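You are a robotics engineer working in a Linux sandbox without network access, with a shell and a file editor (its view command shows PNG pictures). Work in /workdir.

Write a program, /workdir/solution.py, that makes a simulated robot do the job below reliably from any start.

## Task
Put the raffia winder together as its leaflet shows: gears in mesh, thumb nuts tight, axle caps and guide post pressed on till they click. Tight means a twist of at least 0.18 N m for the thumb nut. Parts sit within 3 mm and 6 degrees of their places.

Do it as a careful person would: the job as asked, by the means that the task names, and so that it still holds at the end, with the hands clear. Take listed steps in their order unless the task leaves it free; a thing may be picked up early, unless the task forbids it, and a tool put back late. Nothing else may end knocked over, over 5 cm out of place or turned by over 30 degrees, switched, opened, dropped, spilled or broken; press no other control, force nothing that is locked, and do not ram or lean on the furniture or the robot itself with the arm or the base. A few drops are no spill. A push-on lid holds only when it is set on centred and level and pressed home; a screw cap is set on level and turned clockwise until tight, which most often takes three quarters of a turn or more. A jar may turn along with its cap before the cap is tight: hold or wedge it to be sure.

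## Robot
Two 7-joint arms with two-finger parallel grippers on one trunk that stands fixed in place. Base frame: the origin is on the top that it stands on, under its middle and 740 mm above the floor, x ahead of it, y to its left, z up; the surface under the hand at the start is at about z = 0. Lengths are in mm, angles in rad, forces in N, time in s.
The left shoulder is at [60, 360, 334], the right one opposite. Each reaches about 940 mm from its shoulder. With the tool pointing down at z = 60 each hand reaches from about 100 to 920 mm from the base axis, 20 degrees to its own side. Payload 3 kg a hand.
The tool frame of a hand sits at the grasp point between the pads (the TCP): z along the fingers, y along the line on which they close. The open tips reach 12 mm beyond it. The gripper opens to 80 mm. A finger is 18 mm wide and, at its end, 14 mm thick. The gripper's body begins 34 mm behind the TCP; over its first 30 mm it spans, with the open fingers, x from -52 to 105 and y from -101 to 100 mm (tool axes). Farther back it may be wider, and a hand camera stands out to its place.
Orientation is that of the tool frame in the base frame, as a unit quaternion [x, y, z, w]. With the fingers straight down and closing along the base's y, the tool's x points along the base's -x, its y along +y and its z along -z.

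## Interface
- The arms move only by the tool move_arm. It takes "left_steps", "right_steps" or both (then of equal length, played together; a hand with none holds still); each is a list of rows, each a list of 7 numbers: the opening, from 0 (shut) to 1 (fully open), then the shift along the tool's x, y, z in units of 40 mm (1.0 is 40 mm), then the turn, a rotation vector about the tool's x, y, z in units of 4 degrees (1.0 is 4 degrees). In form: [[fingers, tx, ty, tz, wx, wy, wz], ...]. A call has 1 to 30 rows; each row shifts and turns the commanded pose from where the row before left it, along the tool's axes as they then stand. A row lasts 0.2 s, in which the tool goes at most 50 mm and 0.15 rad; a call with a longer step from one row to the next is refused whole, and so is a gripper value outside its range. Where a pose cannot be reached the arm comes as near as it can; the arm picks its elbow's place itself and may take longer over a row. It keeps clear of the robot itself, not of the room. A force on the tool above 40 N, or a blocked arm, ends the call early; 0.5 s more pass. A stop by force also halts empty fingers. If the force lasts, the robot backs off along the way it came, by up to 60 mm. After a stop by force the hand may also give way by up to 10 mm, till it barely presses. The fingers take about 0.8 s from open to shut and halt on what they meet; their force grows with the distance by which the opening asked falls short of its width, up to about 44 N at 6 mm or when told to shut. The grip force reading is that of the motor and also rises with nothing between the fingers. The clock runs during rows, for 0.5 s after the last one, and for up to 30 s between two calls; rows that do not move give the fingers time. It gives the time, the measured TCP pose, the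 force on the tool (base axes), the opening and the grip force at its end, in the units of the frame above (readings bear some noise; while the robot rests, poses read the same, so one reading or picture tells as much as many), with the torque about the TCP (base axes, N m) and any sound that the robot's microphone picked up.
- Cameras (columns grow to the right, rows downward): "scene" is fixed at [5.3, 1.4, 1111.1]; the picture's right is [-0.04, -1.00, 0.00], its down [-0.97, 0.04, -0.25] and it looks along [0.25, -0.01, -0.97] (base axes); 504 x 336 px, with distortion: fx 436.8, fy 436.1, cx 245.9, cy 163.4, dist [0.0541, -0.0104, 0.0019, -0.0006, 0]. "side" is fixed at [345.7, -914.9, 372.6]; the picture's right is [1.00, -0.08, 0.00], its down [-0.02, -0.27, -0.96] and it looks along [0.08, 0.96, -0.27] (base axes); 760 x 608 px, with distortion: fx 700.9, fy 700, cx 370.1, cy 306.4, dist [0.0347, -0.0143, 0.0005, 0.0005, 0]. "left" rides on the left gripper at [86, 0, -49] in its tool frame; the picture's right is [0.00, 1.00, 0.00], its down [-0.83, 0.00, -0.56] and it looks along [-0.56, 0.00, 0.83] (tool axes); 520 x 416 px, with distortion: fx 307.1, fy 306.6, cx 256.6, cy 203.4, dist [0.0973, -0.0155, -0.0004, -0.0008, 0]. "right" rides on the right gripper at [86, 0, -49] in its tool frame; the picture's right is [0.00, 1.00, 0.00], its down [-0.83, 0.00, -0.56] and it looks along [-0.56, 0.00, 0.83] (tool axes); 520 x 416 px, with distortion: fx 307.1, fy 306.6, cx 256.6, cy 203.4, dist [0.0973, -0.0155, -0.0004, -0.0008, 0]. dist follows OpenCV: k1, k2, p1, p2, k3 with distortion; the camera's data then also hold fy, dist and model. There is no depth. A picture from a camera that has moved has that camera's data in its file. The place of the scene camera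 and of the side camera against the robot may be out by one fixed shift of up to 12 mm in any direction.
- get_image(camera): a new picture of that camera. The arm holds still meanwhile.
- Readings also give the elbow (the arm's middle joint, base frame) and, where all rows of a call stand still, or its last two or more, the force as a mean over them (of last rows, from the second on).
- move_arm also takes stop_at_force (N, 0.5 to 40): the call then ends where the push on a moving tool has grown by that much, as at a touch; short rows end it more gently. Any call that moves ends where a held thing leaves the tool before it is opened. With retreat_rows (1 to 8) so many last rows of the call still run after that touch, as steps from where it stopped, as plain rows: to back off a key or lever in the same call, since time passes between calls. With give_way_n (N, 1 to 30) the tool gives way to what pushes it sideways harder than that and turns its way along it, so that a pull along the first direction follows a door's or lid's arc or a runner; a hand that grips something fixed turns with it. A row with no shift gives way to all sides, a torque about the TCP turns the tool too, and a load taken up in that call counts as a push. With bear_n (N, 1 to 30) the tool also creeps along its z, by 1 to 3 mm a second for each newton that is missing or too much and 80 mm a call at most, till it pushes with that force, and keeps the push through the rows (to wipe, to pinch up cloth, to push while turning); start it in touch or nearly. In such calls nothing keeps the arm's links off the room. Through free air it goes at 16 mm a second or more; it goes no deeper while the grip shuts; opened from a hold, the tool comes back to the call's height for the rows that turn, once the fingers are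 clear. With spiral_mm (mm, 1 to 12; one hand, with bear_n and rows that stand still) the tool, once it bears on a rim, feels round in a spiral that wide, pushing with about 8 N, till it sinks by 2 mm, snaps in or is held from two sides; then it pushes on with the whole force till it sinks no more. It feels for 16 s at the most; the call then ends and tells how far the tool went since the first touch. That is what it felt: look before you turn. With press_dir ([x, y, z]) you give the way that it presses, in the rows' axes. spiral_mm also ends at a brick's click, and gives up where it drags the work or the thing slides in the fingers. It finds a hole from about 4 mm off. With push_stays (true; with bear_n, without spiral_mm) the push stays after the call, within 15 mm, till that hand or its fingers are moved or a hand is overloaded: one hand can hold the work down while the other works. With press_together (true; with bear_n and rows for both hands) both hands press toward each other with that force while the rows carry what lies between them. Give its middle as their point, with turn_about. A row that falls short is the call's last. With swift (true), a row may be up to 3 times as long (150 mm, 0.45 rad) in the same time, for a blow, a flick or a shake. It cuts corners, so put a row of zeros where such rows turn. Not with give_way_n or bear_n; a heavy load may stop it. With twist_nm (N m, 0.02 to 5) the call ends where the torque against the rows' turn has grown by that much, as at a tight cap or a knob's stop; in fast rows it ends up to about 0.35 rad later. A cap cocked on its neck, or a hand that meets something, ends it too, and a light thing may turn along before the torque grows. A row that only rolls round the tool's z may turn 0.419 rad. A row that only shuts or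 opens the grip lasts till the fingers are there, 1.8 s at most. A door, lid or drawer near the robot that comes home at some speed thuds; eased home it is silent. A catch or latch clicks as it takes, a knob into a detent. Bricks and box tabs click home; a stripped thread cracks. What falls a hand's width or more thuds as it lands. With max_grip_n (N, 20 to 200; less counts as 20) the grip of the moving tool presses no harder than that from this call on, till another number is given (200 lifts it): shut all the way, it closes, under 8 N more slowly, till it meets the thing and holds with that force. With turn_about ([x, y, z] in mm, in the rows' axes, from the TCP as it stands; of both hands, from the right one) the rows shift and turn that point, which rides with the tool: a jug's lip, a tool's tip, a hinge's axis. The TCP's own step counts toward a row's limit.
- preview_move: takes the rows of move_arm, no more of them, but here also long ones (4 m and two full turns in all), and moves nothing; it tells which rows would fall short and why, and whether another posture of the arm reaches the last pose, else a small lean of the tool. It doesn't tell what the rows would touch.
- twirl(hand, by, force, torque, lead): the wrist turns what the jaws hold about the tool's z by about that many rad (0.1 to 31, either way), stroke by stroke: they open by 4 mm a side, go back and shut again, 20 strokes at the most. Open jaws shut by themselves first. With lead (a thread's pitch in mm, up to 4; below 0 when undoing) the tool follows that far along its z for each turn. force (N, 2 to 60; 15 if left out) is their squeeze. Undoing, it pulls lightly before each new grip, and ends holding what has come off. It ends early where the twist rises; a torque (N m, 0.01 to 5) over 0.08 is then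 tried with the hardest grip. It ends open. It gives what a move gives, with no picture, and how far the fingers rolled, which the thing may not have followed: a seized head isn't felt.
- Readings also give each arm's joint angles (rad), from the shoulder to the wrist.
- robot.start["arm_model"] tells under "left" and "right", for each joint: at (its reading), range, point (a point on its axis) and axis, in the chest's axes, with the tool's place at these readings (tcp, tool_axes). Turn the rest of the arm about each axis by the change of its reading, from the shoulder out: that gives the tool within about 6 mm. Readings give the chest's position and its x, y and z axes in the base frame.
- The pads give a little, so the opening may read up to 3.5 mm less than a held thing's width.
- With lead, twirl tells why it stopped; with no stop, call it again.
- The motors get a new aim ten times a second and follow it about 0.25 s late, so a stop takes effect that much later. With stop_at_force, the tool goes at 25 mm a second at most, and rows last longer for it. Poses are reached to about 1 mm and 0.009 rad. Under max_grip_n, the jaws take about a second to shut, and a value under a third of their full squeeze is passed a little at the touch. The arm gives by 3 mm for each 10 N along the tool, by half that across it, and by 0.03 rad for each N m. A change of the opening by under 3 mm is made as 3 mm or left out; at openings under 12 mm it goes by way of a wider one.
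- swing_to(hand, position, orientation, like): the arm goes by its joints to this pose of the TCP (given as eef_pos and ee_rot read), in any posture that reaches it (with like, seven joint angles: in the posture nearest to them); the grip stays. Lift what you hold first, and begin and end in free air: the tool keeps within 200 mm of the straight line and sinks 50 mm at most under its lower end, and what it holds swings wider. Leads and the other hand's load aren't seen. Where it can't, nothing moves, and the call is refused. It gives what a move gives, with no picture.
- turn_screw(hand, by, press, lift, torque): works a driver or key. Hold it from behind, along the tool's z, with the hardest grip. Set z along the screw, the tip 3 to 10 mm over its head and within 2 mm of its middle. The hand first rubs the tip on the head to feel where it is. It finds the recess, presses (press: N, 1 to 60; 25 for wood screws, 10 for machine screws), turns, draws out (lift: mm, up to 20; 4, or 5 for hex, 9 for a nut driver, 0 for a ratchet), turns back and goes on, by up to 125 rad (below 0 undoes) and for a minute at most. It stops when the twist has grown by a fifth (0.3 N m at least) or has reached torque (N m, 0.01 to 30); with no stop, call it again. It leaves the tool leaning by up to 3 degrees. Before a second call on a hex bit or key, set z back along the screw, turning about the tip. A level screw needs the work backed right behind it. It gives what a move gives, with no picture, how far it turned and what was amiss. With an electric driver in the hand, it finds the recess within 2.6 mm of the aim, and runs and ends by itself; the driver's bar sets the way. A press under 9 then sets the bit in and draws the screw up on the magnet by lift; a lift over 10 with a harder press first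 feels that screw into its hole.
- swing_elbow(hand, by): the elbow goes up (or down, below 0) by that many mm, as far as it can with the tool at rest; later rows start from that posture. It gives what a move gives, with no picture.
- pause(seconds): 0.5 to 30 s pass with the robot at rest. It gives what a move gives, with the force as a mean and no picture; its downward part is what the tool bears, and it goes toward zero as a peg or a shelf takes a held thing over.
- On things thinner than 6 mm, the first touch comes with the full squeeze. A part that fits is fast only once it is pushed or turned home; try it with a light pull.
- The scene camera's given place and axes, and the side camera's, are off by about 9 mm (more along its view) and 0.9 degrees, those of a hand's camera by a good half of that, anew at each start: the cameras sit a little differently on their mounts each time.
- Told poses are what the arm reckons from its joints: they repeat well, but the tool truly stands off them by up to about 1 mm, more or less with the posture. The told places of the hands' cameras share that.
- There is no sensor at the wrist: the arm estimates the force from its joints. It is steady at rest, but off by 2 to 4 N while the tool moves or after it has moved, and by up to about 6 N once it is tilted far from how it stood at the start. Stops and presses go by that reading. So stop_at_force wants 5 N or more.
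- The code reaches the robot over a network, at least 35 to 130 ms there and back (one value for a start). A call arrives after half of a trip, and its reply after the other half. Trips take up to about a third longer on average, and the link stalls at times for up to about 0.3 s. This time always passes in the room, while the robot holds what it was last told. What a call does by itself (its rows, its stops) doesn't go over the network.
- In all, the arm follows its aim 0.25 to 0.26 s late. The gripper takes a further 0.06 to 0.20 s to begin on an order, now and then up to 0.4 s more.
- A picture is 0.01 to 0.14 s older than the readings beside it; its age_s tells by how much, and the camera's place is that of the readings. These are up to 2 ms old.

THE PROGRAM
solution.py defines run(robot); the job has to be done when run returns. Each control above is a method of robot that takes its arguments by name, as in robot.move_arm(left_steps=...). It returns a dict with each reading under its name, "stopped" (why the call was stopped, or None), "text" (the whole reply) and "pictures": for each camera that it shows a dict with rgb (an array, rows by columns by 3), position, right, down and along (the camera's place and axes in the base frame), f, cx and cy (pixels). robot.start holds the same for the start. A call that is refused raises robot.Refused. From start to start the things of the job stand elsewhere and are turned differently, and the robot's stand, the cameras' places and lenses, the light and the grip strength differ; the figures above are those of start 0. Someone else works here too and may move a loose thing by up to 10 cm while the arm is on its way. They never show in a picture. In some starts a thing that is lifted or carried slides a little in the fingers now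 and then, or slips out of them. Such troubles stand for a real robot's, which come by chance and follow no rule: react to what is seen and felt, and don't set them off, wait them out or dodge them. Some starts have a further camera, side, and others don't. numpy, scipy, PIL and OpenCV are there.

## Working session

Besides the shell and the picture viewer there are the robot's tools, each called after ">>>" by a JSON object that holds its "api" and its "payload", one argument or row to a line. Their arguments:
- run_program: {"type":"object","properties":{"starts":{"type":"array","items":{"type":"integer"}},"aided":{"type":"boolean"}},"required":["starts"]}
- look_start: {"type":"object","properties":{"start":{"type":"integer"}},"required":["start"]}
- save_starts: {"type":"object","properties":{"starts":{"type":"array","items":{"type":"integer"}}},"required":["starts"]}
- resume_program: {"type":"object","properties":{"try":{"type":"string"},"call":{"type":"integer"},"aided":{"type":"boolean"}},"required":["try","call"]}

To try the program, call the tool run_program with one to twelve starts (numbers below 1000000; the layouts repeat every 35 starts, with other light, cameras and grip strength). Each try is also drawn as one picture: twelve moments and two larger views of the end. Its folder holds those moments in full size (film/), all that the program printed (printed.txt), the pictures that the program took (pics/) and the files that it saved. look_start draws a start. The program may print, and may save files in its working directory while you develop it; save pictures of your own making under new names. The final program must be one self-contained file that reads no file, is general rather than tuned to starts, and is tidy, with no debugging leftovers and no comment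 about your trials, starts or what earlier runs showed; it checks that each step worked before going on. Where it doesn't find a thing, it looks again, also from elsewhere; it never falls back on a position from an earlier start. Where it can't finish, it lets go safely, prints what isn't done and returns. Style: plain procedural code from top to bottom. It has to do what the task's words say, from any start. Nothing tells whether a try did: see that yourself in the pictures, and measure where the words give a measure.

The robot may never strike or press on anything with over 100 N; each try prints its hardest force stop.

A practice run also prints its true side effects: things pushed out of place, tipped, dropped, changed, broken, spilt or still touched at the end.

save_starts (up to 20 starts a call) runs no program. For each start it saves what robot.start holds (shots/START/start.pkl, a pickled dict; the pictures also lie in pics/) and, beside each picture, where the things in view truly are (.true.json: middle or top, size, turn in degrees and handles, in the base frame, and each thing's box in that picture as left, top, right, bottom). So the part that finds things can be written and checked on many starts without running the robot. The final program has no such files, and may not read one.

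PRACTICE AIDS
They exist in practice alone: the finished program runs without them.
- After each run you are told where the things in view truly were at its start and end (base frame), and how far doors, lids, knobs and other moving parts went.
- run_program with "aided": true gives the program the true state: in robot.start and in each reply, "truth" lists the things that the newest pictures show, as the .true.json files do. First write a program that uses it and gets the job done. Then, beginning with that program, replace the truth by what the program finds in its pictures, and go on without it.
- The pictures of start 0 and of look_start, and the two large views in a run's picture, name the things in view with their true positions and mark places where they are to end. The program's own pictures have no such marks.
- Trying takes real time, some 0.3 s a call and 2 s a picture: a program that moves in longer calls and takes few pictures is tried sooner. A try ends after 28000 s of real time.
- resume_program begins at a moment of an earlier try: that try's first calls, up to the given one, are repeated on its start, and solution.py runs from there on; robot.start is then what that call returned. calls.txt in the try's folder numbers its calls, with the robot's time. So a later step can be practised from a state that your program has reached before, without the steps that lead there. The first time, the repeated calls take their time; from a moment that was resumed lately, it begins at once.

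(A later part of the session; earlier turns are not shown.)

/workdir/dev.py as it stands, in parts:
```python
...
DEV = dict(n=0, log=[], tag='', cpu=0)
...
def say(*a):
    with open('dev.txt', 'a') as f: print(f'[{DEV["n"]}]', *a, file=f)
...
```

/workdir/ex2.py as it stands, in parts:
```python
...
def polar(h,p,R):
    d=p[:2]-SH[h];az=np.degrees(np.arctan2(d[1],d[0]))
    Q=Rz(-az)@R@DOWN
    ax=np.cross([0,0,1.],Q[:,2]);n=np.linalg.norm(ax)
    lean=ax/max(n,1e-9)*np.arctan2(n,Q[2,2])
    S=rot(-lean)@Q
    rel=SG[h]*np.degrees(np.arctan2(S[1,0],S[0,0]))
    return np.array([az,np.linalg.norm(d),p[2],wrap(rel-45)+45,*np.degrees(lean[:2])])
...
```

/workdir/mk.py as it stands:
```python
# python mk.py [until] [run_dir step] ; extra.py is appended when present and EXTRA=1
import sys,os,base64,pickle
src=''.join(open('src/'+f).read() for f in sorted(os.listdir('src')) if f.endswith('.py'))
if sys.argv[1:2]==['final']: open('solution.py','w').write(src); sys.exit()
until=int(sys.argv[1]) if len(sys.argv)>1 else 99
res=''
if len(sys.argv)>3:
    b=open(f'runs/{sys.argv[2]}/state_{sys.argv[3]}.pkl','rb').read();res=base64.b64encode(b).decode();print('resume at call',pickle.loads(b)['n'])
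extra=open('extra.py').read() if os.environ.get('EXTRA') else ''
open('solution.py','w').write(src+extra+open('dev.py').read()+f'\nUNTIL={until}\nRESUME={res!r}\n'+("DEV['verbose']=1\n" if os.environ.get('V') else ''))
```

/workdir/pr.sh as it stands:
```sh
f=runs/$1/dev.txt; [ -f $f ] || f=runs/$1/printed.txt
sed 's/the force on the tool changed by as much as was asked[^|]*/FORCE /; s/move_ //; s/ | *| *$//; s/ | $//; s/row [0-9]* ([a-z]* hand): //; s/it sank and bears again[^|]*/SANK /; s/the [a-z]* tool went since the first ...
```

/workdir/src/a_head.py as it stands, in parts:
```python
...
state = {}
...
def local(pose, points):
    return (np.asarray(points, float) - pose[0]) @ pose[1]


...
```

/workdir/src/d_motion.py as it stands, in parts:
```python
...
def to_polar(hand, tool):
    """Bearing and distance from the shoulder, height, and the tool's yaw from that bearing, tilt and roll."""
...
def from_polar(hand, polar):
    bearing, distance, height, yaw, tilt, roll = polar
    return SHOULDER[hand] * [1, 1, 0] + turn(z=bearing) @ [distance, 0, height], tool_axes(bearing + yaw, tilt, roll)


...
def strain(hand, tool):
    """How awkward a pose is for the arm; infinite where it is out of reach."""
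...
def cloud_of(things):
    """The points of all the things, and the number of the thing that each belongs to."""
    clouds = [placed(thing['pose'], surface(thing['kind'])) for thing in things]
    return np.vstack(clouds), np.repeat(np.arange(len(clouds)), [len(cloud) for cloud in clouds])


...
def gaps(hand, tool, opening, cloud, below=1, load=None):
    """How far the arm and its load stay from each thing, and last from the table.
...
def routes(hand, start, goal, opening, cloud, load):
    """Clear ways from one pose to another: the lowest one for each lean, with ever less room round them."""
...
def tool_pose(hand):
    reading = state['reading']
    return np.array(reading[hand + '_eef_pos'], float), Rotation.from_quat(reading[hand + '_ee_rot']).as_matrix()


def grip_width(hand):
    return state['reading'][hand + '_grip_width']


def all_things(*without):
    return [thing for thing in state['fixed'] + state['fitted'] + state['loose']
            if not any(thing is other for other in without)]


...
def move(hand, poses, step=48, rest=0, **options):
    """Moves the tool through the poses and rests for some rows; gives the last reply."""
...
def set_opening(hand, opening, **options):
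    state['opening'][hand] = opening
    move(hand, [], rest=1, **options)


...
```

View /workdir/runs/033_start3/film.png

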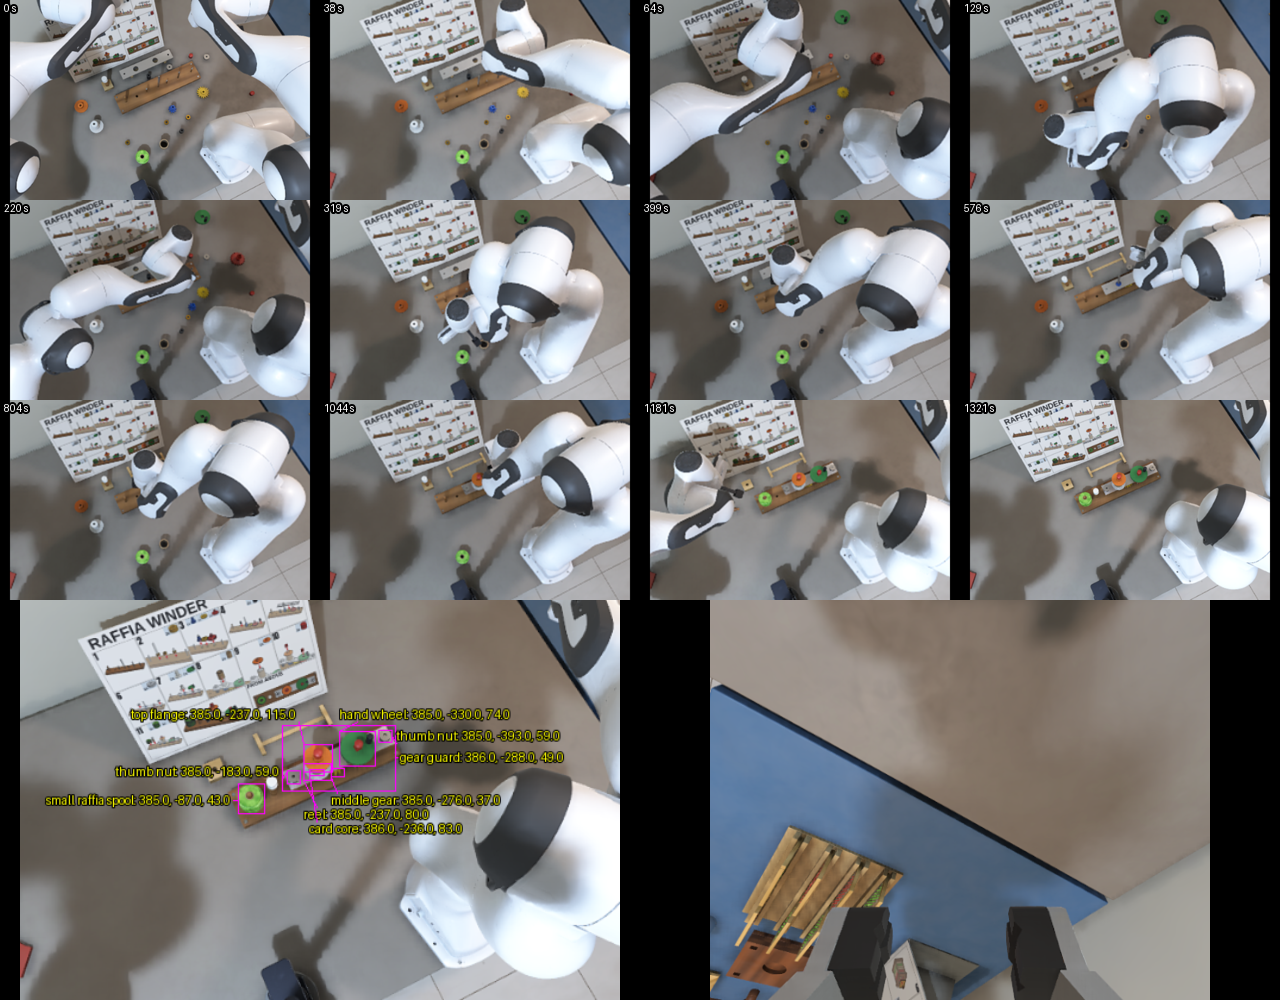

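```bash
cd /workdir; export OMP_NUM_THREADS=1 OPENBLAS_NUM_THREADS=1 PYTHONPATH=.:$PYTHONPATH; cp -r src /tmp/src_033; cat > extra_long.py <<'E'

# DEV: lets the guard and the post go in mid-carry
STEPS = STEPS[:9] + STEPS[-2:]
DROPS = {'guard': 1, 'post': 1}
_travel = travel
def travel(hand, goal, opening=None):
    load = state['load'][hand]
    if load and DROPS.get(load['kind']) and load['standing']:
        DROPS[load['kind']] -= 1
        rng = np.random.default_rng(int(abs(state['kit']['left'][0][0]) * 1000) + len(state['fitted']))
        cloud = cloud_of(all_things())
        poses = next(routes(hand, tool_pose(hand), goal, grip_width(hand), cloud, load), None)
        if poses:
            k = int(rng.uniform(0, 0.85) * len(poses))
            if k: move(hand, poses[:k])
            here = tool_pose(hand); polar = to_polar(hand, here); tilt = 0
            for tilt in rng.uniform(8, 20, 4) * rng.choice([-1, 1], 4):
                pose = from_polar(hand, [*polar[:4], polar[4] + tilt * (load['kind'] == 'post'), tilt * (load['kind'] == 'guard')])
                if strain(hand, pose) < 5 and gaps(hand, pose, 60, cloud, 10, load).min() > 6:
                    move(hand, [pose]); break
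            say('DROP', load['kind'], tool_pose(hand)[0], 'kit', local(state['kit'][hand], tool_pose(hand)[0]), round(tilt))
            set_opening(hand, min(load['width'] + 14, 80)); set_opening(hand, 0)
    return _travel(hand, goal, opening)
E
cp extra_long.py extra.py; EXTRA=1 python mk.py; python -c "import solution"
```

```text
(no output)
```

>>> {"api": "run_program", "payload": {
  "starts": [0,1,2,4,5,6,7,8],
  "aided": true
}}

```text
start 0: the program ran to its end; ended at 644 s after 287 calls; force stops 1, the hardest at 40 N; side effects: none; picture: runs/034_start0/film.png
truly, at the start (base frame, mm): brass bush middle [229.0, -190.0, 5.0], turned 81.0 degrees; brass bush middle [347.0, 362.0, 5.0], turned 159.0 degrees; brass bush middle [308.0, -293.0, 5.0], turned -148.0 degrees; large gear middle [498.0, -368.0, 20.0], turned -146.0 degrees; small gear middle [231.0, -357.0, 20.0], turned -77.0 degrees; middle gear middle [374.0, -377.0, 9.0], turned 19.0 degrees; pillar middle [137.0, 217.0, 14.0], turned -54.0 degrees; pillar middle [178.0, 302.0, 14.0], turned -158.0 degrees; gear guard middle [500.0, 65.0, 15.0], turned -90.0 degrees; hand wheel middle [252.0, -92.0, 20.0], turned 174.0 degrees; reel middle [488.0, 344.0, 27.0], turned 20.0 degrees; card core middle [85.0, 220.0, 24.0], turned -173.0 degrees; top flange middle [216.0, 163.0, 9.0], turned -141.0 degrees; small raffia spool middle [179.0, 431.0, 25.0], turned -76.0 degrees; thumb nut middle [244.0, 78.0, 7.0], turned -33.0 degrees; thumb nut middle [393.0, -236.0, 7.0], turned 96.0 degrees
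truly, at the end (base frame, mm): 
Looking for it again: the guard slipped from the fingers.
Stopped: the guard cannot be gripped. Not fitted: guard, spool, post

start 1: the program ran to its end; ended at 731 s after 349 calls; force stops 0; side effects: none; picture: runs/034_start1/film.png
truly, at the start (base frame, mm): brass bush middle [261.0, -119.0, 5.0], turned -112.0 degrees; brass bush middle [261.0, 213.0, 5.0], turned -61.0 degrees; brass bush middle [450.0, -330.0, 5.0], turned 127.0 degrees; large gear middle [475.0, -460.0, 20.0], turned -127.0 degrees; small gear middle [134.0, -229.0, 20.0], turned 159.0 degrees; middle gear middle [220.0, -238.0, 9.0], turned 74.0 degrees; pillar middle [527.0, 101.0, 14.0], turned 176.0 degrees; pillar middle [465.0, 129.0, 14.0], turned -36.0 degrees; gear guard middle [450.0, -135.0, 15.0], turned -90.0 degrees; hand wheel middle [268.0, -392.0, 20.0], turned 138.0 degrees; reel middle [489.0, 217.0, 27.0], turned -169.0 degrees; card core middle [156.0, -142.0, 24.0], turned 25.0 degrees; top flange middle [224.0, 74.0, 9.0], turned 28.0 degrees; small raffia spool middle [328.0, 287.0, 25.0], turned 4.0 degrees; thumb nut middle [204.0, -79.0, 7.0], turned -71.0 degrees; thumb nut middle [460.0, -566.0, 7.0], turned -39.0 degrees
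truly, at the end (base frame, mm): brass bush middle [335.0, -176.0, 23.0], turned -7.0 degrees; brass bush middle [335.0, -230.0, 23.0], turned -26.0 degrees; brass bush middle [335.0, -137.0, 23.0], turned 146.0 degrees; large gear middle [335.0, -230.0, 48.0], turned -87.0 degrees; small gear middle [335.0, -137.0, 48.0], turned 94.0 degrees; middle gear middle [335.0, -176.0, 37.0], turned -3.0 degrees; pillar middle [335.0, -293.0, 32.0], turned 146.0 degrees; pillar middle [335.0, -82.0, 32.0], turned -96.0 degrees; gear guard middle [335.0, -187.0, 49.0], turned -90.0 degrees; hand wheel middle [268.0, -392.0, 20.0], turned 138.0 degrees; reel middle [489.0, 217.0, 27.0], turned -169.0 degrees; card core middle [156.0, -142.0, 24.0], turned 25.0 degrees; top flange middle [224.0, 74.0, 9.0], turned 28.0 degrees; small raffia spool middle [335.0, 14.0, 43.0], turned -25.0 degrees; thumb nut middle [204.0, -79.0, 7.0], turned -71.0 degrees; thumb nut middle [460.0, -566.0, 7.0], turned -39.0 degrees
Looking for it again: the guard slipped from the fingers.
Looking for it again: the post slipped from the fingers.
Stopped: no post is to be seen. Not fitted: post

start 2: the program ran to its end; ended at 713 s after 332 calls; force stops 0; side effects: none; picture: runs/034_start2/film.png
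truly, at the start (base frame, mm): brass bush middle [160.0, 258.0, 5.0], turned 166.0 degrees; brass bush middle [460.0, 21.0, 5.0], turned -16.0 degrees; brass bush middle [202.0, 6.0, 5.0], turned -143.0 degrees; large gear middle [636.0, -344.0, 20.0], turned 164.0 degrees; small gear middle [327.0, -280.0, 20.0], turned -123.0 degrees; middle gear middle [249.0, -60.0, 9.0], turned -161.0 degrees; pillar middle [444.0, -25.0, 14.0], turned 160.0 degrees; pillar middle [253.0, 209.0, 14.0], turned 24.0 degrees; gear guard middle [500.0, -35.0, 15.0], turned -90.0 degrees; hand wheel middle [434.0, -276.0, 20.0], turned -153.0 degrees; reel middle [408.0, 218.0, 27.0], turned -60.0 degrees; card core middle [97.0, -26.0, 24.0], turned 65.0 degrees; top flange middle [263.0, 99.0, 9.0], turned 51.0 degrees; small raffia spool middle [454.0, 311.0, 25.0], turned 174.0 degrees; thumb nut middle [295.0, -151.0, 7.0], turned 153.0 degrees; thumb nut middle [299.0, -451.0, 7.0], turned 14.0 degrees
truly, at the end (base frame, mm): brass bush middle [385.0, -130.0, 23.0], turned 143.0 degrees; brass bush middle [385.0, -76.0, 23.0], turned 68.0 degrees; brass bush middle [385.0, -37.0, 23.0], turned -157.0 degrees; large gear middle [385.0, -130.0, 48.0], turned -179.0 degrees; small gear middle [385.0, -37.0, 48.0], turned -91.0 degrees; middle gear middle [385.0, -76.0, 37.0], turned -179.0 degrees; pillar middle [385.0, -193.0, 32.0], turned -126.0 degrees; pillar middle [385.0, 17.0, 32.0], turned 35.0 degrees; gear guard middle [385.0, -88.0, 49.0], turned -90.0 degrees; hand wheel middle [434.0, -276.0, 20.0], turned -153.0 degrees; reel middle [408.0, 218.0, 27.0], turned -60.0 degrees; card core middle [97.0, -26.0, 24.0], turned 65.0 degrees; top flange middle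 [263.0, 99.0, 9.0], turned 51.0 degrees; small raffia spool middle [385.0, 112.0, 43.0], turned 149.0 degrees; thumb nut middle [295.0, -151.0, 7.0], turned 153.0 degrees; thumb nut middle [299.0, -451.0, 7.0], turned 14.0 degrees
Looking for it again: the post slipped from the fingers.
Stopped: no post is to be seen. Not fitted: post

start 4: the program ran to its end; ended at 629 s after 306 calls; force stops 0; side effects: none; picture: runs/034_start4/film.png
truly, at the start (base frame, mm): brass bush middle [369.0, 218.0, 5.0], turned -5.0 degrees; brass bush middle [456.0, -49.0, 5.0], turned -37.0 degrees; brass bush middle [144.0, -4.0, 5.0], turned -153.0 degrees; large gear middle [208.0, -262.0, 20.0], turned 115.0 degrees; small gear middle [273.0, -371.0, 20.0], turned -153.0 degrees; middle gear middle [132.0, -115.0, 9.0], turned 7.0 degrees; pillar middle [202.0, 36.0, 14.0], turned 149.0 degrees; pillar middle [448.0, -159.0, 14.0], turned 74.0 degrees; gear guard middle [500.0, -35.0, 15.0], turned -90.0 degrees; hand wheel middle [602.0, -347.0, 20.0], turned -68.0 degrees; reel middle [287.0, 367.0, 27.0], turned 14.0 degrees; card core middle [258.0, -37.0, 24.0], turned 151.0 degrees; top flange middle [394.0, 319.0, 9.0], turned -95.0 degrees; small raffia spool middle [445.0, 218.0, 25.0], turned -154.0 degrees; thumb nut middle [481.0, -343.0, 7.0], turned 82.0 degrees; thumb nut middle [455.0, -279.0, 7.0], turned -85.0 degrees
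truly, at the end (base frame, mm): brass bush middle [385.0, -76.0, 23.0], turned -96.0 degrees; brass bush middle [385.0, -130.0, 23.0], turned 84.0 degrees; brass bush middle [385.0, -37.0, 23.0], turned 41.0 degrees; large gear middle [385.0, -130.0, 48.0], turned 179.0 degrees; small gear middle [385.0, -37.0, 48.0], turned -93.0 degrees; middle gear middle [385.0, -76.0, 37.0], turned -21.0 degrees; pillar middle [385.0, 17.0, 32.0], turned 119.0 degrees; pillar middle [385.0, -193.0, 32.0], turned 163.0 degrees; gear guard middle [386.0, -88.0, 49.0], turned -90.0 degrees; hand wheel middle [602.0, -347.0, 20.0], turned -68.0 degrees; reel middle [287.0, 367.0, 27.0], turned 14.0 degrees; card core middle [258.0, -37.0, 24.0], turned 151.0 degrees; top flange middle [394.0, 319.0, 9.0], turned -95.0 degrees; small raffia spool middle [386.0, 113.0, 43.0], turned -171.0 degrees; thumb nut middle [481.0, -343.0, 7.0], turned 82.0 degrees; thumb nut middle [455.0, -279.0, 7.0], turned -85.0 degrees
Looking for it again: the post slipped from the fingers.
Stopped: no post is to be seen. Not fitted: post

start 5: the program ran to its end; ended at 589 s after 299 calls; force stops 0; side effects: none; picture: runs/034_start5/film.png
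truly, at the start (base frame, mm): brass bush middle [251.0, 100.0, 5.0], turned 133.0 degrees; brass bush middle [236.0, -19.0, 5.0], turned -168.0 degrees; brass bush middle [252.0, 33.0, 5.0], turned 66.0 degrees; large gear middle [336.0, -316.0, 20.0], turned 20.0 degrees; small gear middle [288.0, -99.0, 20.0], turned -148.0 degrees; middle gear middle [526.0, -461.0, 9.0], turned 135.0 degrees; pillar middle [211.0, 69.0, 14.0], turned 87.0 degrees; pillar middle [306.0, 64.0, 14.0], turned 85.0 degrees; gear guard middle [500.0, -35.0, 15.0], turned -90.0 degrees; hand wheel middle [536.0, -329.0, 20.0], turned -3.0 degrees; reel middle [148.0, -37.0, 27.0], turned 48.0 degrees; card core middle [288.0, 282.0, 24.0], turned 68.0 degrees; top flange middle [304.0, 357.0, 9.0], turned -18.0 degrees; small raffia spool middle [531.0, 280.0, 25.0], turned 46.0 degrees; thumb nut middle [442.0, -39.0, 7.0], turned 146.0 degrees; thumb nut middle [150.0, -165.0, 7.0], turned -128.0 degrees
truly, at the end (base frame, mm): brass bush middle [385.0, -130.0, 23.0], turned 74.0 degrees; brass bush middle [385.0, -37.0, 23.0], turned 177.0 degrees; brass bush middle [385.0, -76.0, 23.0], turned 97.0 degrees; large gear middle [385.0, -130.0, 48.0], turned 83.0 degrees; small gear middle [385.0, -37.0, 48.0], turned 40.0 degrees; middle gear middle [385.0, -76.0, 37.0], turned 76.0 degrees; pillar middle [385.0, 18.0, 32.0], turned 85.0 degrees; pillar middle [385.0, -192.0, 32.0], turned 122.0 degrees; gear guard middle [385.0, -87.0, 49.0], turned -90.0 degrees; hand wheel middle [536.0, -329.0, 20.0], turned -3.0 degrees; reel middle [148.0, -37.0, 27.0], turned 48.0 degrees; card core middle [288.0, 282.0, 24.0], turned 68.0 degrees; top flange middle [304.0, 357.0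, 9.0], turned -18.0 degrees; small raffia spool middle [385.0, 113.0, 43.0], turned 16.0 degrees; thumb nut middle [442.0, -39.0, 7.0], turned 146.0 degrees; thumb nut middle [150.0, -165.0, 7.0], turned -128.0 degrees
Looking for it again: the guard slipped from the fingers.
Looking for it again: the post slipped from the fingers.
Stopped: no post is to be seen. Not fitted: post

start 6: the program ran to its end; ended at 1558 s after 710 calls; force stops 4, the hardest at 43 N; side effects: none; picture: runs/034_start6/film.png
truly, at the start (base frame, mm): brass bush middle [322.0, 106.0, 5.0], turned 74.0 degrees; brass bush middle [469.0, 349.0, 5.0], turned 112.0 degrees; brass bush middle [461.0, 19.0, 5.0], turned 39.0 degrees; large gear middle [253.0, -157.0, 20.0], turned -164.0 degrees; small gear middle [137.0, 153.0, 20.0], turned -62.0 degrees; middle gear middle [281.0, 222.0, 9.0], turned -113.0 degrees; pillar middle [234.0, 434.0, 14.0], turned -90.0 degrees; pillar middle [306.0, -81.0, 14.0], turned 43.0 degrees; gear guard middle [500.0, 65.0, 15.0], turned -90.0 degrees; hand wheel middle [420.0, -156.0, 20.0], turned 62.0 degrees; reel middle [320.0, 362.0, 27.0], turned -35.0 degrees; card core middle [350.0, 515.0, 24.0], turned -143.0 degrees; top flange middle [164.0, 40.0, 9.0], turned -137.0 degrees; small raffia spool middle [546.0, 409.0, 25.0], turned 95.0 degrees; thumb nut middle [304.0, -242.0, 7.0], turned 119.0 degrees; thumb nut middle [296.0, -5.0, 7.0], turned -140.0 degrees
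truly, at the end (base frame, mm): brass bush middle [385.0, 24.0, 23.0], turned 126.0 degrees; brass bush middle [385.0, 63.0, 23.0], turned 25.0 degrees; brass bush middle [385.0, -30.0, 23.0], turned 84.0 degrees; large gear middle [385.0, -30.0, 48.0], turned -167.0 degrees; small gear middle [385.0, 63.0, 48.0], turned -100.0 degrees; middle gear middle [385.0, 24.0, 37.0], turned -129.0 degrees; pillar middle [385.0, -93.0, 32.0], turned 171.0 degrees; pillar middle [385.0, 117.0, 32.0], turned 75.0 degrees; gear guard middle [385.0, 12.0, 49.0], turned -90.0 degrees; hand wheel middle [420.0, -156.0, 20.0], turned 62.0 degrees; reel middle [320.0, 362.0, 27.0], turned -35.0 degrees; card core middle [350.0, 515.0, 24.0], turned -143.0 degrees; top flange middle [164.0, 40.0, 9.0], turned -137.0 degrees; small raffia spool middle [385.0, 214.0, 43.0], turned 81.0 degrees; thumb nut middle [304.0, -242.0, 7.0], turned 119.0 degrees; thumb nut middle [296.0, -5.0, 7.0], turned -140.0 degrees
Looking for it again: the guard slipped from the fingers.
Looking for it again: the post slipped from the fingers.
Looking for it again: the post slipped from the fingers.
The winder is put together.

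start 7: the program ran to its end; ended at 815 s after 377 calls; force stops 0; side effects: none; picture: runs/034_start7/film.png
truly, at the start (base frame, mm): brass bush middle [346.0, 1.0, 5.0], turned 156.0 degrees; brass bush middle [229.0, 172.0, 5.0], turned 10.0 degrees; brass bush middle [174.0, 70.0, 5.0], turned -129.0 degrees; large gear middle [10.0, -177.0, 20.0], turned 65.0 degrees; small gear middle [242.0, -160.0, 20.0], turned 85.0 degrees; middle gear middle [85.0, 143.0, 9.0], turned -31.0 degrees; pillar middle [467.0, 254.0, 14.0], turned -80.0 degrees; pillar middle [384.0, 30.0, 14.0], turned -170.0 degrees; gear guard middle [400.0, -25.0, 15.0], turned -135.0 degrees; hand wheel middle [100.0, -68.0, 20.0], turned -55.0 degrees; reel middle [656.0, 239.0, 27.0], turned -140.0 degrees; card core middle [417.0, 439.0, 24.0], turned -30.0 degrees; top flange middle [308.0, 286.0, 9.0], turned 118.0 degrees; small raffia spool middle [534.0, 443.0, 25.0], turned -50.0 degrees; thumb nut middle [-62.0, -55.0, 7.0], turned 138.0 degrees; thumb nut middle [146.0, -222.0, 7.0], turned 100.0 degrees
truly, at the end (base frame, mm): brass bush middle [251.0, -10.0, 23.0], turned 126.0 degrees; brass bush middle [290.0, 28.0, 23.0], turned -21.0 degrees; brass bush middle [317.0, 55.0, 23.0], turned -159.0 degrees; large gear middle [251.0, -11.0, 48.0], turned 44.0 degrees; small gear middle [317.0, 55.0, 48.0], turned 41.0 degrees; middle gear middle [289.0, 27.0, 37.0], turned -66.0 degrees; pillar middle [355.0, 94.0, 32.0], turned -80.0 degrees; pillar middle [207.0, -55.0, 32.0], turned 130.0 degrees; gear guard middle [281.0, 20.0, 49.0], turned -135.0 degrees; hand wheel middle [100.0, -68.0, 20.0], turned -55.0 degrees; reel middle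 [656.0, 239.0, 27.0], turned -140.0 degrees; card core middle [417.0, 439.0, 24.0], turned -30.0 degrees; top flange middle [308.0, 286.0, 9.0], turned 118.0 degrees; small raffia spool middle [423.0, 161.0, 43.0], turned -65.0 degrees; thumb nut middle [-62.0, -55.0, 7.0], turned 138.0 degrees; thumb nut middle [146.0, -222.0, 7.0], turned 100.0 degrees
Looking for it again: the large gear slipped from the fingers.
Looking for it again: the guard slipped from the fingers.
Looking for it again: the post slipped from the fingers.
Stopped: no post is to be seen. Not fitted: post

start 8: the program ran to its end; ended at 1064 s after 465 calls; force stops 1, the hardest at 40 N; side effects: none; picture: runs/034_start8/film.png
truly, at the start (base frame, mm): brass bush middle [219.0, -205.0, 5.0], turned 117.0 degrees; brass bush middle [355.0, 234.0, 5.0], turned 3.0 degrees; brass bush middle [491.0, 108.0, 5.0], turned -158.0 degrees; large gear middle [233.0, -7.0, 20.0], turned -169.0 degrees; small gear middle [277.0, 112.0, 20.0], turned 98.0 degrees; middle gear middle [213.0, -275.0, 9.0], turned -133.0 degrees; pillar middle [296.0, -82.0, 14.0], turned -73.0 degrees; pillar middle [123.0, 177.0, 14.0], turned -143.0 degrees; gear guard middle [500.0, -35.0, 15.0], turned -90.0 degrees; hand wheel middle [429.0, -311.0, 20.0], turned -171.0 degrees; reel middle [241.0, 355.0, 27.0], turned -113.0 degrees; card core middle [325.0, 419.0, 24.0], turned -137.0 degrees; top flange middle [607.0, 330.0, 9.0], turned -93.0 degrees; small raffia spool middle [459.0, 226.0, 25.0], turned -14.0 degrees; thumb nut middle [229.0, -99.0, 7.0], turned -158.0 degrees; thumb nut middle [347.0, -415.0, 7.0], turned 68.0 degrees
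truly, at the end (base frame, mm): brass bush middle [385.0, -76.0, 23.0], turned 88.0 degrees; brass bush middle [385.0, -37.0, 23.0], turned -18.0 degrees; brass bush middle [385.0, -130.0, 23.0], turned -92.0 degrees; large gear middle [385.0, -130.0, 48.0], turned -179.0 degrees; small gear middle [385.0, -37.0, 48.0], turned 94.0 degrees; middle gear middle [385.0, -76.0, 37.0], turned -159.0 degrees; pillar middle [385.0, 17.0, 32.0], turned -103.0 degrees; pillar middle [385.0, -193.0, 32.0], turned 172.0 degrees; gear guard middle [385.0, -88.0, 49.0], turned -90.0 degrees; hand wheel middle [429.0, -311.0, 20.0], turned -171.0 degrees; reel middle [241.0, 355.0, 27.0], turned -113.0 degrees; card core middle [325.0, 419.0, 24.0], turned -137.0 degrees; top flange middle [607.0, 330.0, 9.0], turned -93.0 degrees; small raffia spool middle [385.0, 112.0, 43.0], turned -32.0 degrees; thumb nut middle [229.0, -99.0, 7.0], turned -158.0 degrees; thumb nut middle [347.0, -415.0, 7.0], turned 68.0 degrees
Looking for it again: the guard slipped from the fingers.
Looking for it again: the guard slipped from the fingers.
Looking for it again: the post slipped from the fingers.
Stopped: no post is to be seen. Not fitted: post
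```

```bash
cd /workdir; for s in 0 1 2 4 5 6 7 8; do echo "#### $s"; sh pr.sh 034_start$s 130 | sed -n '/===== 8/,$p' | grep -v 'on pin\|^.*grip \|confirm True\|over \|search \[\|found \[' | head -60; done
```

```text
#### 0
[237] ===== 8 guard t 465.0
[244] pick guard [486.8 64. 12.3] r572 y48 t0 ro-4 score 1 False w 55.6 err [-13.2 -1. -0.2] tilt 0 yawerr -0.2
[250] pick guard [485.6 66. 12.2] r570 y48 t0 ro-0 score 1 True w 43.5 err [0.6 -1. -0.3] tilt 0 yawerr 0.1
[252] DROP guard [423.3 -7.8 169.7] kit [38.4 -72. 169.7] -12
[254] caught False
[263] find long 3 [450.4 26.7 2.3] [1. 120. 0.1] 0.82 0 err [0.4 -1.3 -0.7] tilt 180 yawerr -0.5
[272] shove True guard
[285] find long 3 [449.2 -97.3 2.1] [1.4 120. 0.1] 0.84 0 
[285] shove False guard
[287] end t 644.3 cpu 166
#### 1
[227] ===== 8 guard t 439.9
[233] pick guard [450.4 -135.5 12.3] r424 y64 t0 ro0 score 1 True w 43.7 err [0.4 -0.5 -0.2] tilt 0 yawerr 0.0
[234] DROP guard [442.4 -177.7 82. ] kit [107. -42.5 82. ] 13
[236] caught False
[245] find long 3 [438.8 -135.1 14.5] [-2.8 120. -0.2] 0.85 0 err [-0.2 -1.1 -0.5] tilt 0 yawerr 0.3
[251] pick guard [438.9 -134.8 12.4] r422 y66 t0 ro-0 score 1 True w 43.7 err [-0.1 -0.8 -0.1] tilt 0 yawerr 0.4
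[257] r [335.4 -229.6 57.2] F [-0.2 0.7 -1.7] Mz -0.11 w 43.7 | FORCE
[257] lowered True 47.2 off [0. -0.3]
[260] ===== 9 spool t 534.1
[266] pick spool [329.6 286.2 0.1] r699 y22 t0 ro0 score 0.58 True w 51.4 err [1.6 -0.8 -0. ] tilt 0
[272] lowered True 17.6 off [0.2 2. ]
[275] ===== 10 post t 560.9
[281] pick post [435.6 54.5 0.5] r559 y-18 t0 ro0 score 1 True w 21.6 
[283] DROP post [335.8 -38. 169.9] kit [0.5 97.3 169.9] 15
[285] caught False
[294] find long 3 [409.6 5.9 17. ] [41.7 -20.7 -4.1] 0.31 95 
[299] ELBOW right [0. -0.5 0.9 2.9 0.7 0.7 1.1] [-60.0, -295.1, 630.9]
[304] find long 3 [454.4 -190.9 22.3] [-2.8 46.6 -3.2] 0.14 94 
[315] find long 3 [341.7 32.9 25.5] [-44.2 2.4 -15. ] 0.21 109 
[327] find long 3 [222.3 73.5 10.7] [19.8 -33.5 -25.8] 0.11 124 
[336] find long 3 [309.8 -178.3 45. ] [-44.3 -0.6 -14.9] 0.31 109 
[347] find long 3 [311.9 -7.7 41.2] [-45.1 0.1 -12.3] 0.22 105 
[349] end t 731.3 cpu 203
#### 2
[223] ===== 8 guard t 455.5
[229] pick guard [500.3 -34.7 12.2] r516 y57 t0 ro0 score 1 True w 43.5 err [0.3 0.3 -0.3] tilt 0 yawerr -0.2
[231] DROP guard [385. -130.1 169.5] kit [0.2 -95. 169.5] 11
[236] caught True
[238] ===== 9 spool t 492.2
[246] pick spool [454.9 310.5 -0.2] l397 y7 t0 ro0 score 0.72 True w 50.2 err [0.9 -0.5 -0.3] tilt 0
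[252] l [386. 111.7 60.3] F [0.4 -2. 0.9] Mz 0.1 w 49.0 | FORCE
[252] lowered True 18.0 off [-0.2 -0.6]
[255] ===== 10 post t 524.9
[261] pick post [485.6 154.5 0.3] l473 y11 t0 ro0 score 1 True w 21.8 
[263] DROP post [461.8 128.6 169.4] kit [76.8 164. 169.4] 19
[264] l [462. 128.4 170.5] F [-0.2 -0.3 -0.7] Mz 0.05 w 35.9 | | heard: thud
[265] caught False
[274] find long 3 [496.3 24.9 4.7] [-3.9 46.6 1.1] 0.2 89 
[285] find long 3 [515.5 113.7 36.7] [-17.8 -40.3 -15.8] 0.21 110 
[296] find long 3 [354.3 122.4 13.1] [4. 45.6 -9.5] 0.18 102 
[305] find long 3 [263.8 96.8 1.1] [35.1 -30.3 -5.9] 0.21 97 
[310] ELBOW right [-0.2 0.4 1.2 2.1 -0.3 1.4 0.3] [221.0, -315.2, 615.2]
[314] ELBOW right [0. -0.1 1. 2.6 0.2 0.6 1.4] [69.9, -288.9, 653.2]
[318] find long 3 [267. 105.1 -12.3] [19.8 36.7 21.1] 0.16 63 
[330] find long 3 [384.3 145.6 39.7] [-46.1 2.2 -7.7] 0.28 99 
[332] end t 713.2 cpu 173
#### 4
[207] ===== 8 guard t 406.1
[213] pick guard [499.9 -34.7 12.3] r516 y57 t0 ro0 score 1 True w 43.4 err [-0.1 0.3 -0.2] tilt 0 yawerr -0.0
[215] DROP guard [385.3 -129.5 170.6] kit [0.4 -94.4 170.6] 13
[220] caught True
[222] ===== 9 spool t 440.3
[230] pick spool [445.5 219.3 -0.1] l411 y5 t0 ro0 score 0.73 True w 49.9 err [1.5 0.3 -0.2] tilt 0
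[236] lowered True 18.3 off [1.2 -0.3]
[239] ===== 10 post t 473.0
[245] pick post [486.1 155.7 0.3] l472 y11 t0 ro0 score 1 True w 21.8 
[247] DROP post [485.9 156.5 169.7] kit [100.1 191.1 169.7] 11
[249] caught False
[258] find long 3 [472.2 146.2 16.2] [-1.7 -42.2 20. ] 0.14 65 
[267] find long 3 [443.1 60. 71.3] [17.4 42.1 10.2] 0.16 77 
[276] find long 3 [402.9 156. 36.1] [46.6 -0.6 -3.3] 0.18 94 
[285] find long 3 [368.9 21.3 20.8] [-46.4 4. -3.8] 0.18 95 
[294] find long 3 [387. 57.2 39.7] [-4.4 -46. 7. ] 0.13 81 
[303] find long 3 [472.1 149.2 21.6] [6.1 43.8 -15.2] 0.22 109 
[306] end t 628.6 cpu 148
#### 5
[180] ===== 8 guard t 312.2
[186] pick guard [499.4 -35.3 12.2] r516 y57 t0 ro0 score 1 True w 43.4 err [-0.6 -0.3 -0.3] tilt 0 yawerr -0.0
[188] DROP guard [490.8 -78. 170.3] kit [105.9 -43.1 170.3] 12
[189] r [490.8 -78. 170.2] F [-1.1 -0.9 1.3] Mz 0.07 w 57.4 | | heard: thud
[190] caught False
[199] find long 3 [490.7 -35.4 14.6] [0.2 120. 0.1] 0.87 0 err [-0.3 -0.4 -0.4] tilt 0 yawerr -0.1
[205] pick guard [490.3 -35.9 12.3] r515 y57 t-0 ro-0 score 1 True w 43.0 err [-0.7 -0.9 -0.2] tilt 0 yawerr -0.1
[212] r [384.4 -130. 58.6] F [-0.1 -0.3 2.6] Mz -0.09 w 43.0 | SANK | went: [-0.6, 0.4, -1.8]
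[212] lowered True 46.8 off [0.1 0.2]
[215] ===== 9 spool t 404.8
[224] pick spool [533.1 280.5 -0.2] l478 y9 t0 ro0 score 0.78 True w 50.8 err [2.1 0.5 -0.3] tilt 0
[230] lowered True 18.2 off [0.3 0. ]
[233] ===== 10 post t 438.1
[239] pick post [486. 155.3 0.4] l472 y11 t0 ro0 score 1 True w 20.6 
[240] DROP post [485.4 155.1 148.5] kit [100.4 189.5 148.5] -17
[242] caught False
[251] find long 3 [498.7 148.1 18.2] [-4.4 45.1 -11.4] 0.16 104 
[260] find long 3 [383.7 39.9 17.7] [45.8 3.3 -8.9] 0.17 101 
[269] find long 3 [453.1 151.7 21.6] [-42.1 18.5 -8.3] 0.12 100 
[278] find long 3 [382.3 84.7 84.9] [3.4 -46.6 -2.4] 0.19 93 
[287] find long 3 [369.1 82.3 14.3] [-46.5 2.5 -4.1] 0.15 95 
[296] find long 3 [304.7 356.8 -1.7] [45.2 -11.5 -3.6] 0.24 94 
[299] end t 588.7 cpu 166
#### 6
[208] ===== 8 guard t 383.1
[219] pick guard [486.7 64.7 12. ] r573 y48 t0 ro-4 score 1 False w 55.6 err [-13.3 -0.3 -0.5] tilt 0 yawerr -0.1
[225] pick guard [486.2 65.7 12.2] r573 y48 t0 ro-4 score 1 True w 43.4 err [0.2 -0.3 -0.3] tilt 0 yawerr 0.2
[227] DROP guard [483.9 23.7 170.1] kit [98.7 -41.1 170.1] -15
[228] r [483.9 23.7 170.2] F [2. 0.3 2.6] Mz -0.15 w 58.4 | | heard: thud
[229] caught False
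[240] find long 3 [485.5 70.8 15.5] [-1.5 120. -0.1] 0.73 0 err [-0.5 0.8 0.5] tilt 0 yawerr -0.3
[250] pick guard [486. 70.3 12.2] r577 y48 t0 ro-4 score 1 True w 43.5 err [0. 0.3 -0.3] tilt 0 yawerr -0.5
[258] lowered True 46.9 off [0.2 -0. ]
[261] ===== 9 spool t 537.6
[269] pick spool [546.5 408.5 -0.1] l487 y-6 t0 ro0 score 0.68 True w 51.2 err [0.5 -0.5 -0.2] tilt 0
[275] lowered True 17.9 off [1.7 -0. ]
[278] ===== 10 post t 569.8
[284] pick post [485.1 255. 0.3] l438 y14 t0 ro0 score 1 True w 21.8 
[286] DROP post [420.2 189. 169.6] kit [35.8 123.8 169.6] -11
[288] caught False
[297] find long 3 [411. 148.9 47. ] [-18.7 42.6 -5. ] 0.16 96 
[306] find long 3 [557.9 -16. 60.4] [12.1 45.1 -3. ] 0.16 94 
[315] find long 3 [386.4 240.7 17.8] [46.7 -2.2 1. ] 0.2 89 
[324] find long 3 [364.1 178.9 34.9] [-44.9 -1.5 -12.9] 0.35 106 
[332] pick post [413.2 180.2 47.4] r601 y-62 t-15 ro0 score 1 False LEAN 105 w 33.6 
[345] find long 3 [408.2 188.6 56.8] [32. -32.2 -11.1] 0.17 104 
[354] find long 3 [559.2 59.1 33.9] [-9.6 -45.8 -0.4] 0.13 91 
[363] find long 3 [352.7 224.1 18.6] [3.9 45. -11.9] 0.22 105 
[372] find long 3 [364.5 176.8 31.4] [-44.7 -0.2 -13.6] 0.29 107 
[381] find long 3 [403.3 161.4 26.5] [-44.7 -13.1 3.8] 0.44 85 
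[386] shove True post
[395] find long 3 [367.8 162. 41.8] [-45.2 1. -12. ] 0.17 105 
[404] find long 3 [559.9 58.6 32.8] [-9.7 -45.7 0.2] 0.09 90 
[413] find long 3 [351.9 222.9 18.9] [4.2 45. -12.1] 0.17 105 
[422] find long 3 [368.5 175.8 19.4] [-44.1 -8. -13.5] 0.26 107 
[431] find long 3 [377.3 153.3 32.4] [-45.4 -11.2 -1.6] 0.36 92 
[442] pick post [420.4 165.2 31.1] r578 y-47 t-15 ro0 score 1 True LEAN 90 w 21.0 
[444] ELBOW right [0.1 1. 1. 2.2 -1. 0.5 -0.6] [342.1, -260.0, 465.9]
[446] r [226.5 173.7 19.2] F [2.1 -0.1 2.2] Mz 0.16 w 21.0 | FORCE
[448] set down True [226.1 173.3 146.2] r559 y62 t-22 ro2
[461] find long 3 [365. 180.9 26.6] [-44.3 -1.3 -14.9] 0.19 109 
[470] find long 3 [164.4 40.3 -1.9] [29. -36.3 -5.4] 0.17 97 
[479] find long 3 [198. 208.3 16.6] [30.1 -35.3 5.3] 0.33 83 
[483] pick post [168.3 236.8 11.7] l243 y-182 t-28 ro0 score 1 False LEAN 83 w 34.0 
[487] find long 1 [197.9 201. 7.4] [30.9 -30.2 17.8] 0.47 68 
[494] pick post [166.7 231.2 -7.9] l246 y4 t35 ro0 score 1 False LEAN 68 w 34.0 
[500] l [221.3 169.5 35. ] F [0.4 -0.1 2.8] Mz -0.1 w 0.0 | the force on the tool passed its limit at 40 N (the readings are 
[502] pick post [164.7 226.7 -7.3] l245 y-176 t-15 ro0 score 1 False LEAN 68 w 34.0 
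[506] pick post [161.4 223.2 -4.8] l248 y5 t25 ro0 score 1 False LEAN 68 w 34.0 
[515] find long 3 [182.8 196.2 10.1] [31.2 -31. 15.9] 0.47 70 
[522] pick post [152. 226.1 -4.2] l242 y7 t45 ro0 score 1 False LEAN 69 w 34.0 
[527] l [211. 169.1 31.9] F [0.6 0.2 2.8] Mz 0.13 w 0.0 | the force on the tool passed its limit at 40 N (the readings are 
[529] pick post [152.9 226.8 -4.5] l241 y7 t35 ro0 score 1 False LEAN 72 w 34.0 
[533] pick post [156. 231.2 -5.1] l242 y-173 t-28 ro0 score 1 False LEAN 72 w 34.0 
[543] find long 3 [188.5 209. 22.3] [32.6 -29.8 15.4] 0.37 71 
[550] pick post [159.2 235.5 5.7] l235 y6 t45 ro0 score 1 False LEAN 70 w 34.0 
[557] pick post [157.1 232.7 6.7] l239 y5 t35 ro0 score 1 False LEAN 72 w 34.0 
[561] pick post [154.2 230.2 6.6] l240 y-174 t-28 ro0 score 1 False LEAN 71 w 34.0 
[571] find long 3 [190.5 202. 7.6] [32.4 -28.8 17.5] 0.47 68 
[576] l [216.9 178.9 32.1] F [0.2 0.2 3. ] Mz 0.07 w 0.0 | the force on the tool passed its limit at 40 N (the readings are 
[578] pick post [154.2 233. -9. ] l240 y7 t25 ro0 score 1 False LEAN 71 w 34.0 
[584] l [220. 177.1 32. ] F [-0.2 0.4 1. ] Mz -0.04 w 0.0 | the force on the tool passed its limit at 43 N (the readings are 
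[586] pick post [157.7 232. -8.9] l237 y-172 t-28 ro0 score 1 False LEAN 71 w 34.0 
[593] pick post [153.9 226.8 -8.8] r561 y64 t-15 ro0 score 1 False LEAN 71 w 34.0 
#### 7
[239] ===== 8 guard t 518.9
[248] pick guard [399.9 -24.7 11.9] r435 y-0 t0 ro-4 score 1 True w 43.7 err [-0.1 0.3 -0.6] tilt 0 yawerr -0.0
[249] DROP guard [366.1 -49.8 80.4] kit [108.9 -41.3 80.4] -13
[251] caught False
[260] find long 3 [398.1 -22.5 15. ] [86.9 82.7 -0.4] 0.84 0 err [-0.9 0.5 0. ] tilt 0 yawerr -0.4
[266] pick guard [398.8 -22.7 12.2] r436 y-3 t0 ro0 score 1 True w 43.5 err [-0.2 0.4 -0.3] tilt 0 yawerr -0.5
[272] lowered True 46.8 off [0.4 0.5]
[275] ===== 9 spool t 629.5
[283] pick spool [534.5 442.9 -0.1] l481 y-10 t0 ro0 score 0.77 True w 51.5 err [0.5 -0.1 -0.2] tilt 0
[290] lowered True 18.3 off [0.2 -0.4]
[293] ===== 10 post t 661.7
[299] pick post [523.5 120.3 0.1] l522 y-18 t0 ro0 score 1 True w 21.9 
[301] DROP post [388.4 126.8 154. ] kit [-0. 98.6 154. ] 14
[303] caught False
[311] ELBOW left [-0.2 -0.2 1. 2.7 0.4 0.6 1.3] [38.2, 283.1, 651.0]
[312] find long 3 [433.6 2.7 -1.6] [37.7 20.5 -18.6] 0.16 113 
[315] PREVIEW left hand would fall short: row 17 (row 17: the arm would meet the other arm; short by 4.0 mm and 0.07 rad; no clear
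[316] PREVIEW left hand would fall short: row 17 (row 17: the arm would meet the other arm; short by 4.0 mm and 0.07 rad; no clear
[317] PREVIEW left hand would fall short: row 17 (row 17: the arm would meet the other arm; short by 4.0 mm and 0.07 rad; no clear
[318] PREVIEW left hand would fall short: row 17 (row 17: the arm would meet the other arm; short by 4.0 mm and 0.07 rad; no clear
[319] PREVIEW left hand would fall short: row 17 (row 17: the arm would meet the other arm; short by 4.0 mm and 0.07 rad; no clear
[320] PREVIEW left hand would fall short: row 17 (row 17: the arm would meet the other arm; short by 4.0 mm and 0.07 rad; no clear
[323] PREVIEW left hand would fall short: row 14 (row 14: the arm would meet the other arm; short by 4.0 mm and 0.052 rad; no clea
[324] PREVIEW left hand would fall short: row 14 (row 14: the arm would meet the other arm; short by 4.0 mm and 0.052 rad; no clea
[325] PREVIEW left hand would fall short: row 14 (row 14: the arm would meet the other arm; short by 3.0 mm and 0.035 rad; no clea
[326] PREVIEW left hand would fall short: row 14 (row 14: the arm would meet the other arm; short by 4.0 mm and 0.052 rad; no clea
[327] PREVIEW left hand would fall short: row 14 (row 14: the arm would meet the other arm; short by 4.0 mm and 0.052 rad; no clea
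[328] PREVIEW left hand would fall short: row 14 (row 14: the arm would meet the other arm; short by 4.0 mm and 0.052 rad; no clea
[338] ELBOW left [0.2 -0.2 1. 2.7 0.3 0.6 1.3] [22.0, 296.9, 652.0]
[339] find long 3 [414.6 101.1 35.3] [-9.2 -45.5 5.4] 0.19 83 
[348] find long 3 [536.6 125.5 27.9] [-29.6 23.4 -27.6] 0.17 126 
[357] find long 3 [312. 87.6 45.3] [36.3 -28.5 7.1] 0.14 81 
[366] find long 3 [267.1 47.8 52.4] [-31.7 30.7 -15.3] 0.23 109 
[375] find long 3 [404.2 190.5 21.4] [34.7 30.9 -5. ] 0.13 96 
[377] end t 814.7 cpu 324
#### 8
[270] ===== 8 guard t 555.5
[277] pick guard [380.5 152.1 17.9] l473 y-19 t-6 ro0 score 1 False LEAN 8 w 55.8 err [-11.5 -7.5 1.4] tilt 172 yawerr -0.3
[283] pick spool [459.7 225.8 0. ] l421 y-11 t0 ro0 score 0.72 True w 51.3 err [0.7 -0.2 -0.1] tilt 0
[287] l [521.1 259.5 42.7] F [-1.1 1. 2.4] Mz -0.07 w 51.0 | FORCE
[289] set down True [521.1 259.8 87.4] l472 y-48 t-0 ro0
[296] pick guard [384.8 156.2 18.5] r607 y63 t7 ro4 score 1 False LEAN 8 w 71.7 err [-7.2 -3.5 2. ] tilt 172 yawerr 8.7
[301] ELBOW left [-0.5 0. 1.1 2.3 -0. 1.3 0. ] [140.0, 321.1, 648.0]
[307] ELBOW left [-0.4 -0.5 1.3 2.7 0.8 0.7 1. ] [-31.1, 232.1, 620.9]
[309] find long 3 [391.6 160.3 19.1] [-53.7 106.2 -15.5] 0.73 8 err [-0.4 0.3 0.1] tilt 172 yawerr -0.4
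[316] pick guard [391.9 160. 17.9] l467 y-24 t-7 ro0 score 1 False LEAN 8 w 56.4 err [-0.1 0.3 1.4] tilt 172 yawerr -0.4
[323] r [381.6 189.6 31.2] F [0. 1.3 2.3] Mz 0.06 w 55.8 | FORCE
[325] pick guard [393.1 161.7 18.2] r632 y57 t7 ro3 score 1 False LEAN 8 w 55.8 err [-4.9 -0.9 1.7] tilt 172 yawerr 7.5
[331] pick guard [393.9 162.4 17.9] r613 y58 t7 ro4 score 1 True LEAN 9 w 43.2 err [-5. -1.3 1.4] tilt 172 yawerr 6.9
[333] r [434.7 203.1 209.9] F [0.7 0.9 -0.3] Mz -0.01 w 0.0 | the held thing left the tool; the commanded pose is now the meas
[333] caught False
[345] find long 3 [422.6 197.2 15.4] [-46. 110.2 -12.3] 0.73 6 err [-0.4 0.2 0.4] tilt 174 yawerr -0.4
[354] pick guard [423.2 197.5 14.6] r658 y56 t6 ro2 score 1 True LEAN 6 w 43.2 err [0.2 0.8 2.1] tilt 174 yawerr -0.5
[360] lowered True 47.8 off [0.9 -1.1]
[363] ===== 9 spool t 847.4
[371] pick spool [522. 258.8 -0. ] l472 y-48 t0 ro0 score 1 True w 51.0 err [1. -1.2 -0.1] tilt 0
[377] l [387.3 111.7 72.5] F [0.8 1.1 1.4] Mz -0.1 w 48.0 | FORCE
[378] l [387.8 110. 73.1] F [0.1 1.1 0.9] Mz 0.06 w 47.7 | SANK | went: [0.1, -1.4, 0.5]
[379] l [387.8 110.2 74.4] F [-1.8 1.7 4.1] Mz 0.07 w 46.5 | FORCE
[380] l [387. 112.7 74.8] F [1.5 0.9 1.1] Mz -0.07 w 45.9 | SANK | went: [-0.8, 2.6, 0.5]
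[381] l [387.2 112.7 74.9] F [2.6 0.7 3.1] Mz -0.08 w 45.9 | FORCE
[382] l [387.1 112.5 107.6] F [1.8 2.9 -0.6] Mz -0.08 w 30.9 | the held thing left the tool; the commanded pose is now the measu
[385] caught True
[387] ===== 10 post t 895.2
[393] pick post [485.6 155. 0.3] l471 y11 t0 ro0 score 1 True w 21.9 
[395] DROP post [454.7 120.8 171. ] kit [70.1 155.8 171. ] 16
[396] l [454.8 120. 170.9] F [1. 3.1 1.2] Mz 0.07 w 35.7 | | heard: thud
[397] caught False
[406] find long 3 [495.7 24.7 4.6] [-4.2 46.5 1.5] 0.2 88 
[418] find long 3 [575.5 -137.6 44.8] [8.7 44.4 -11.6] 0.12 104 
[429] find long 3 [472.6 150.6 8. ] [12.6 43.4 -12.1] 0.13 105 
[438] find long 3 [387. 142.2 44.3] [46.4 -4.1 4.3] 0.21 85 
[443] ELBOW right [-0.1 0.3 1. 2.2 -0.2 1.3 0.2] [190.9, -300.0, 627.0]
[451] find long 3 [366.7 41. 48.5] [-45.9 4.5 -7.4] 0.18 99 
[463] find long 3 [344.9 146.3 54.2] [0.1 46.7 0.9] 0.25 89 
[465] end t 1063.9 cpu 335
```

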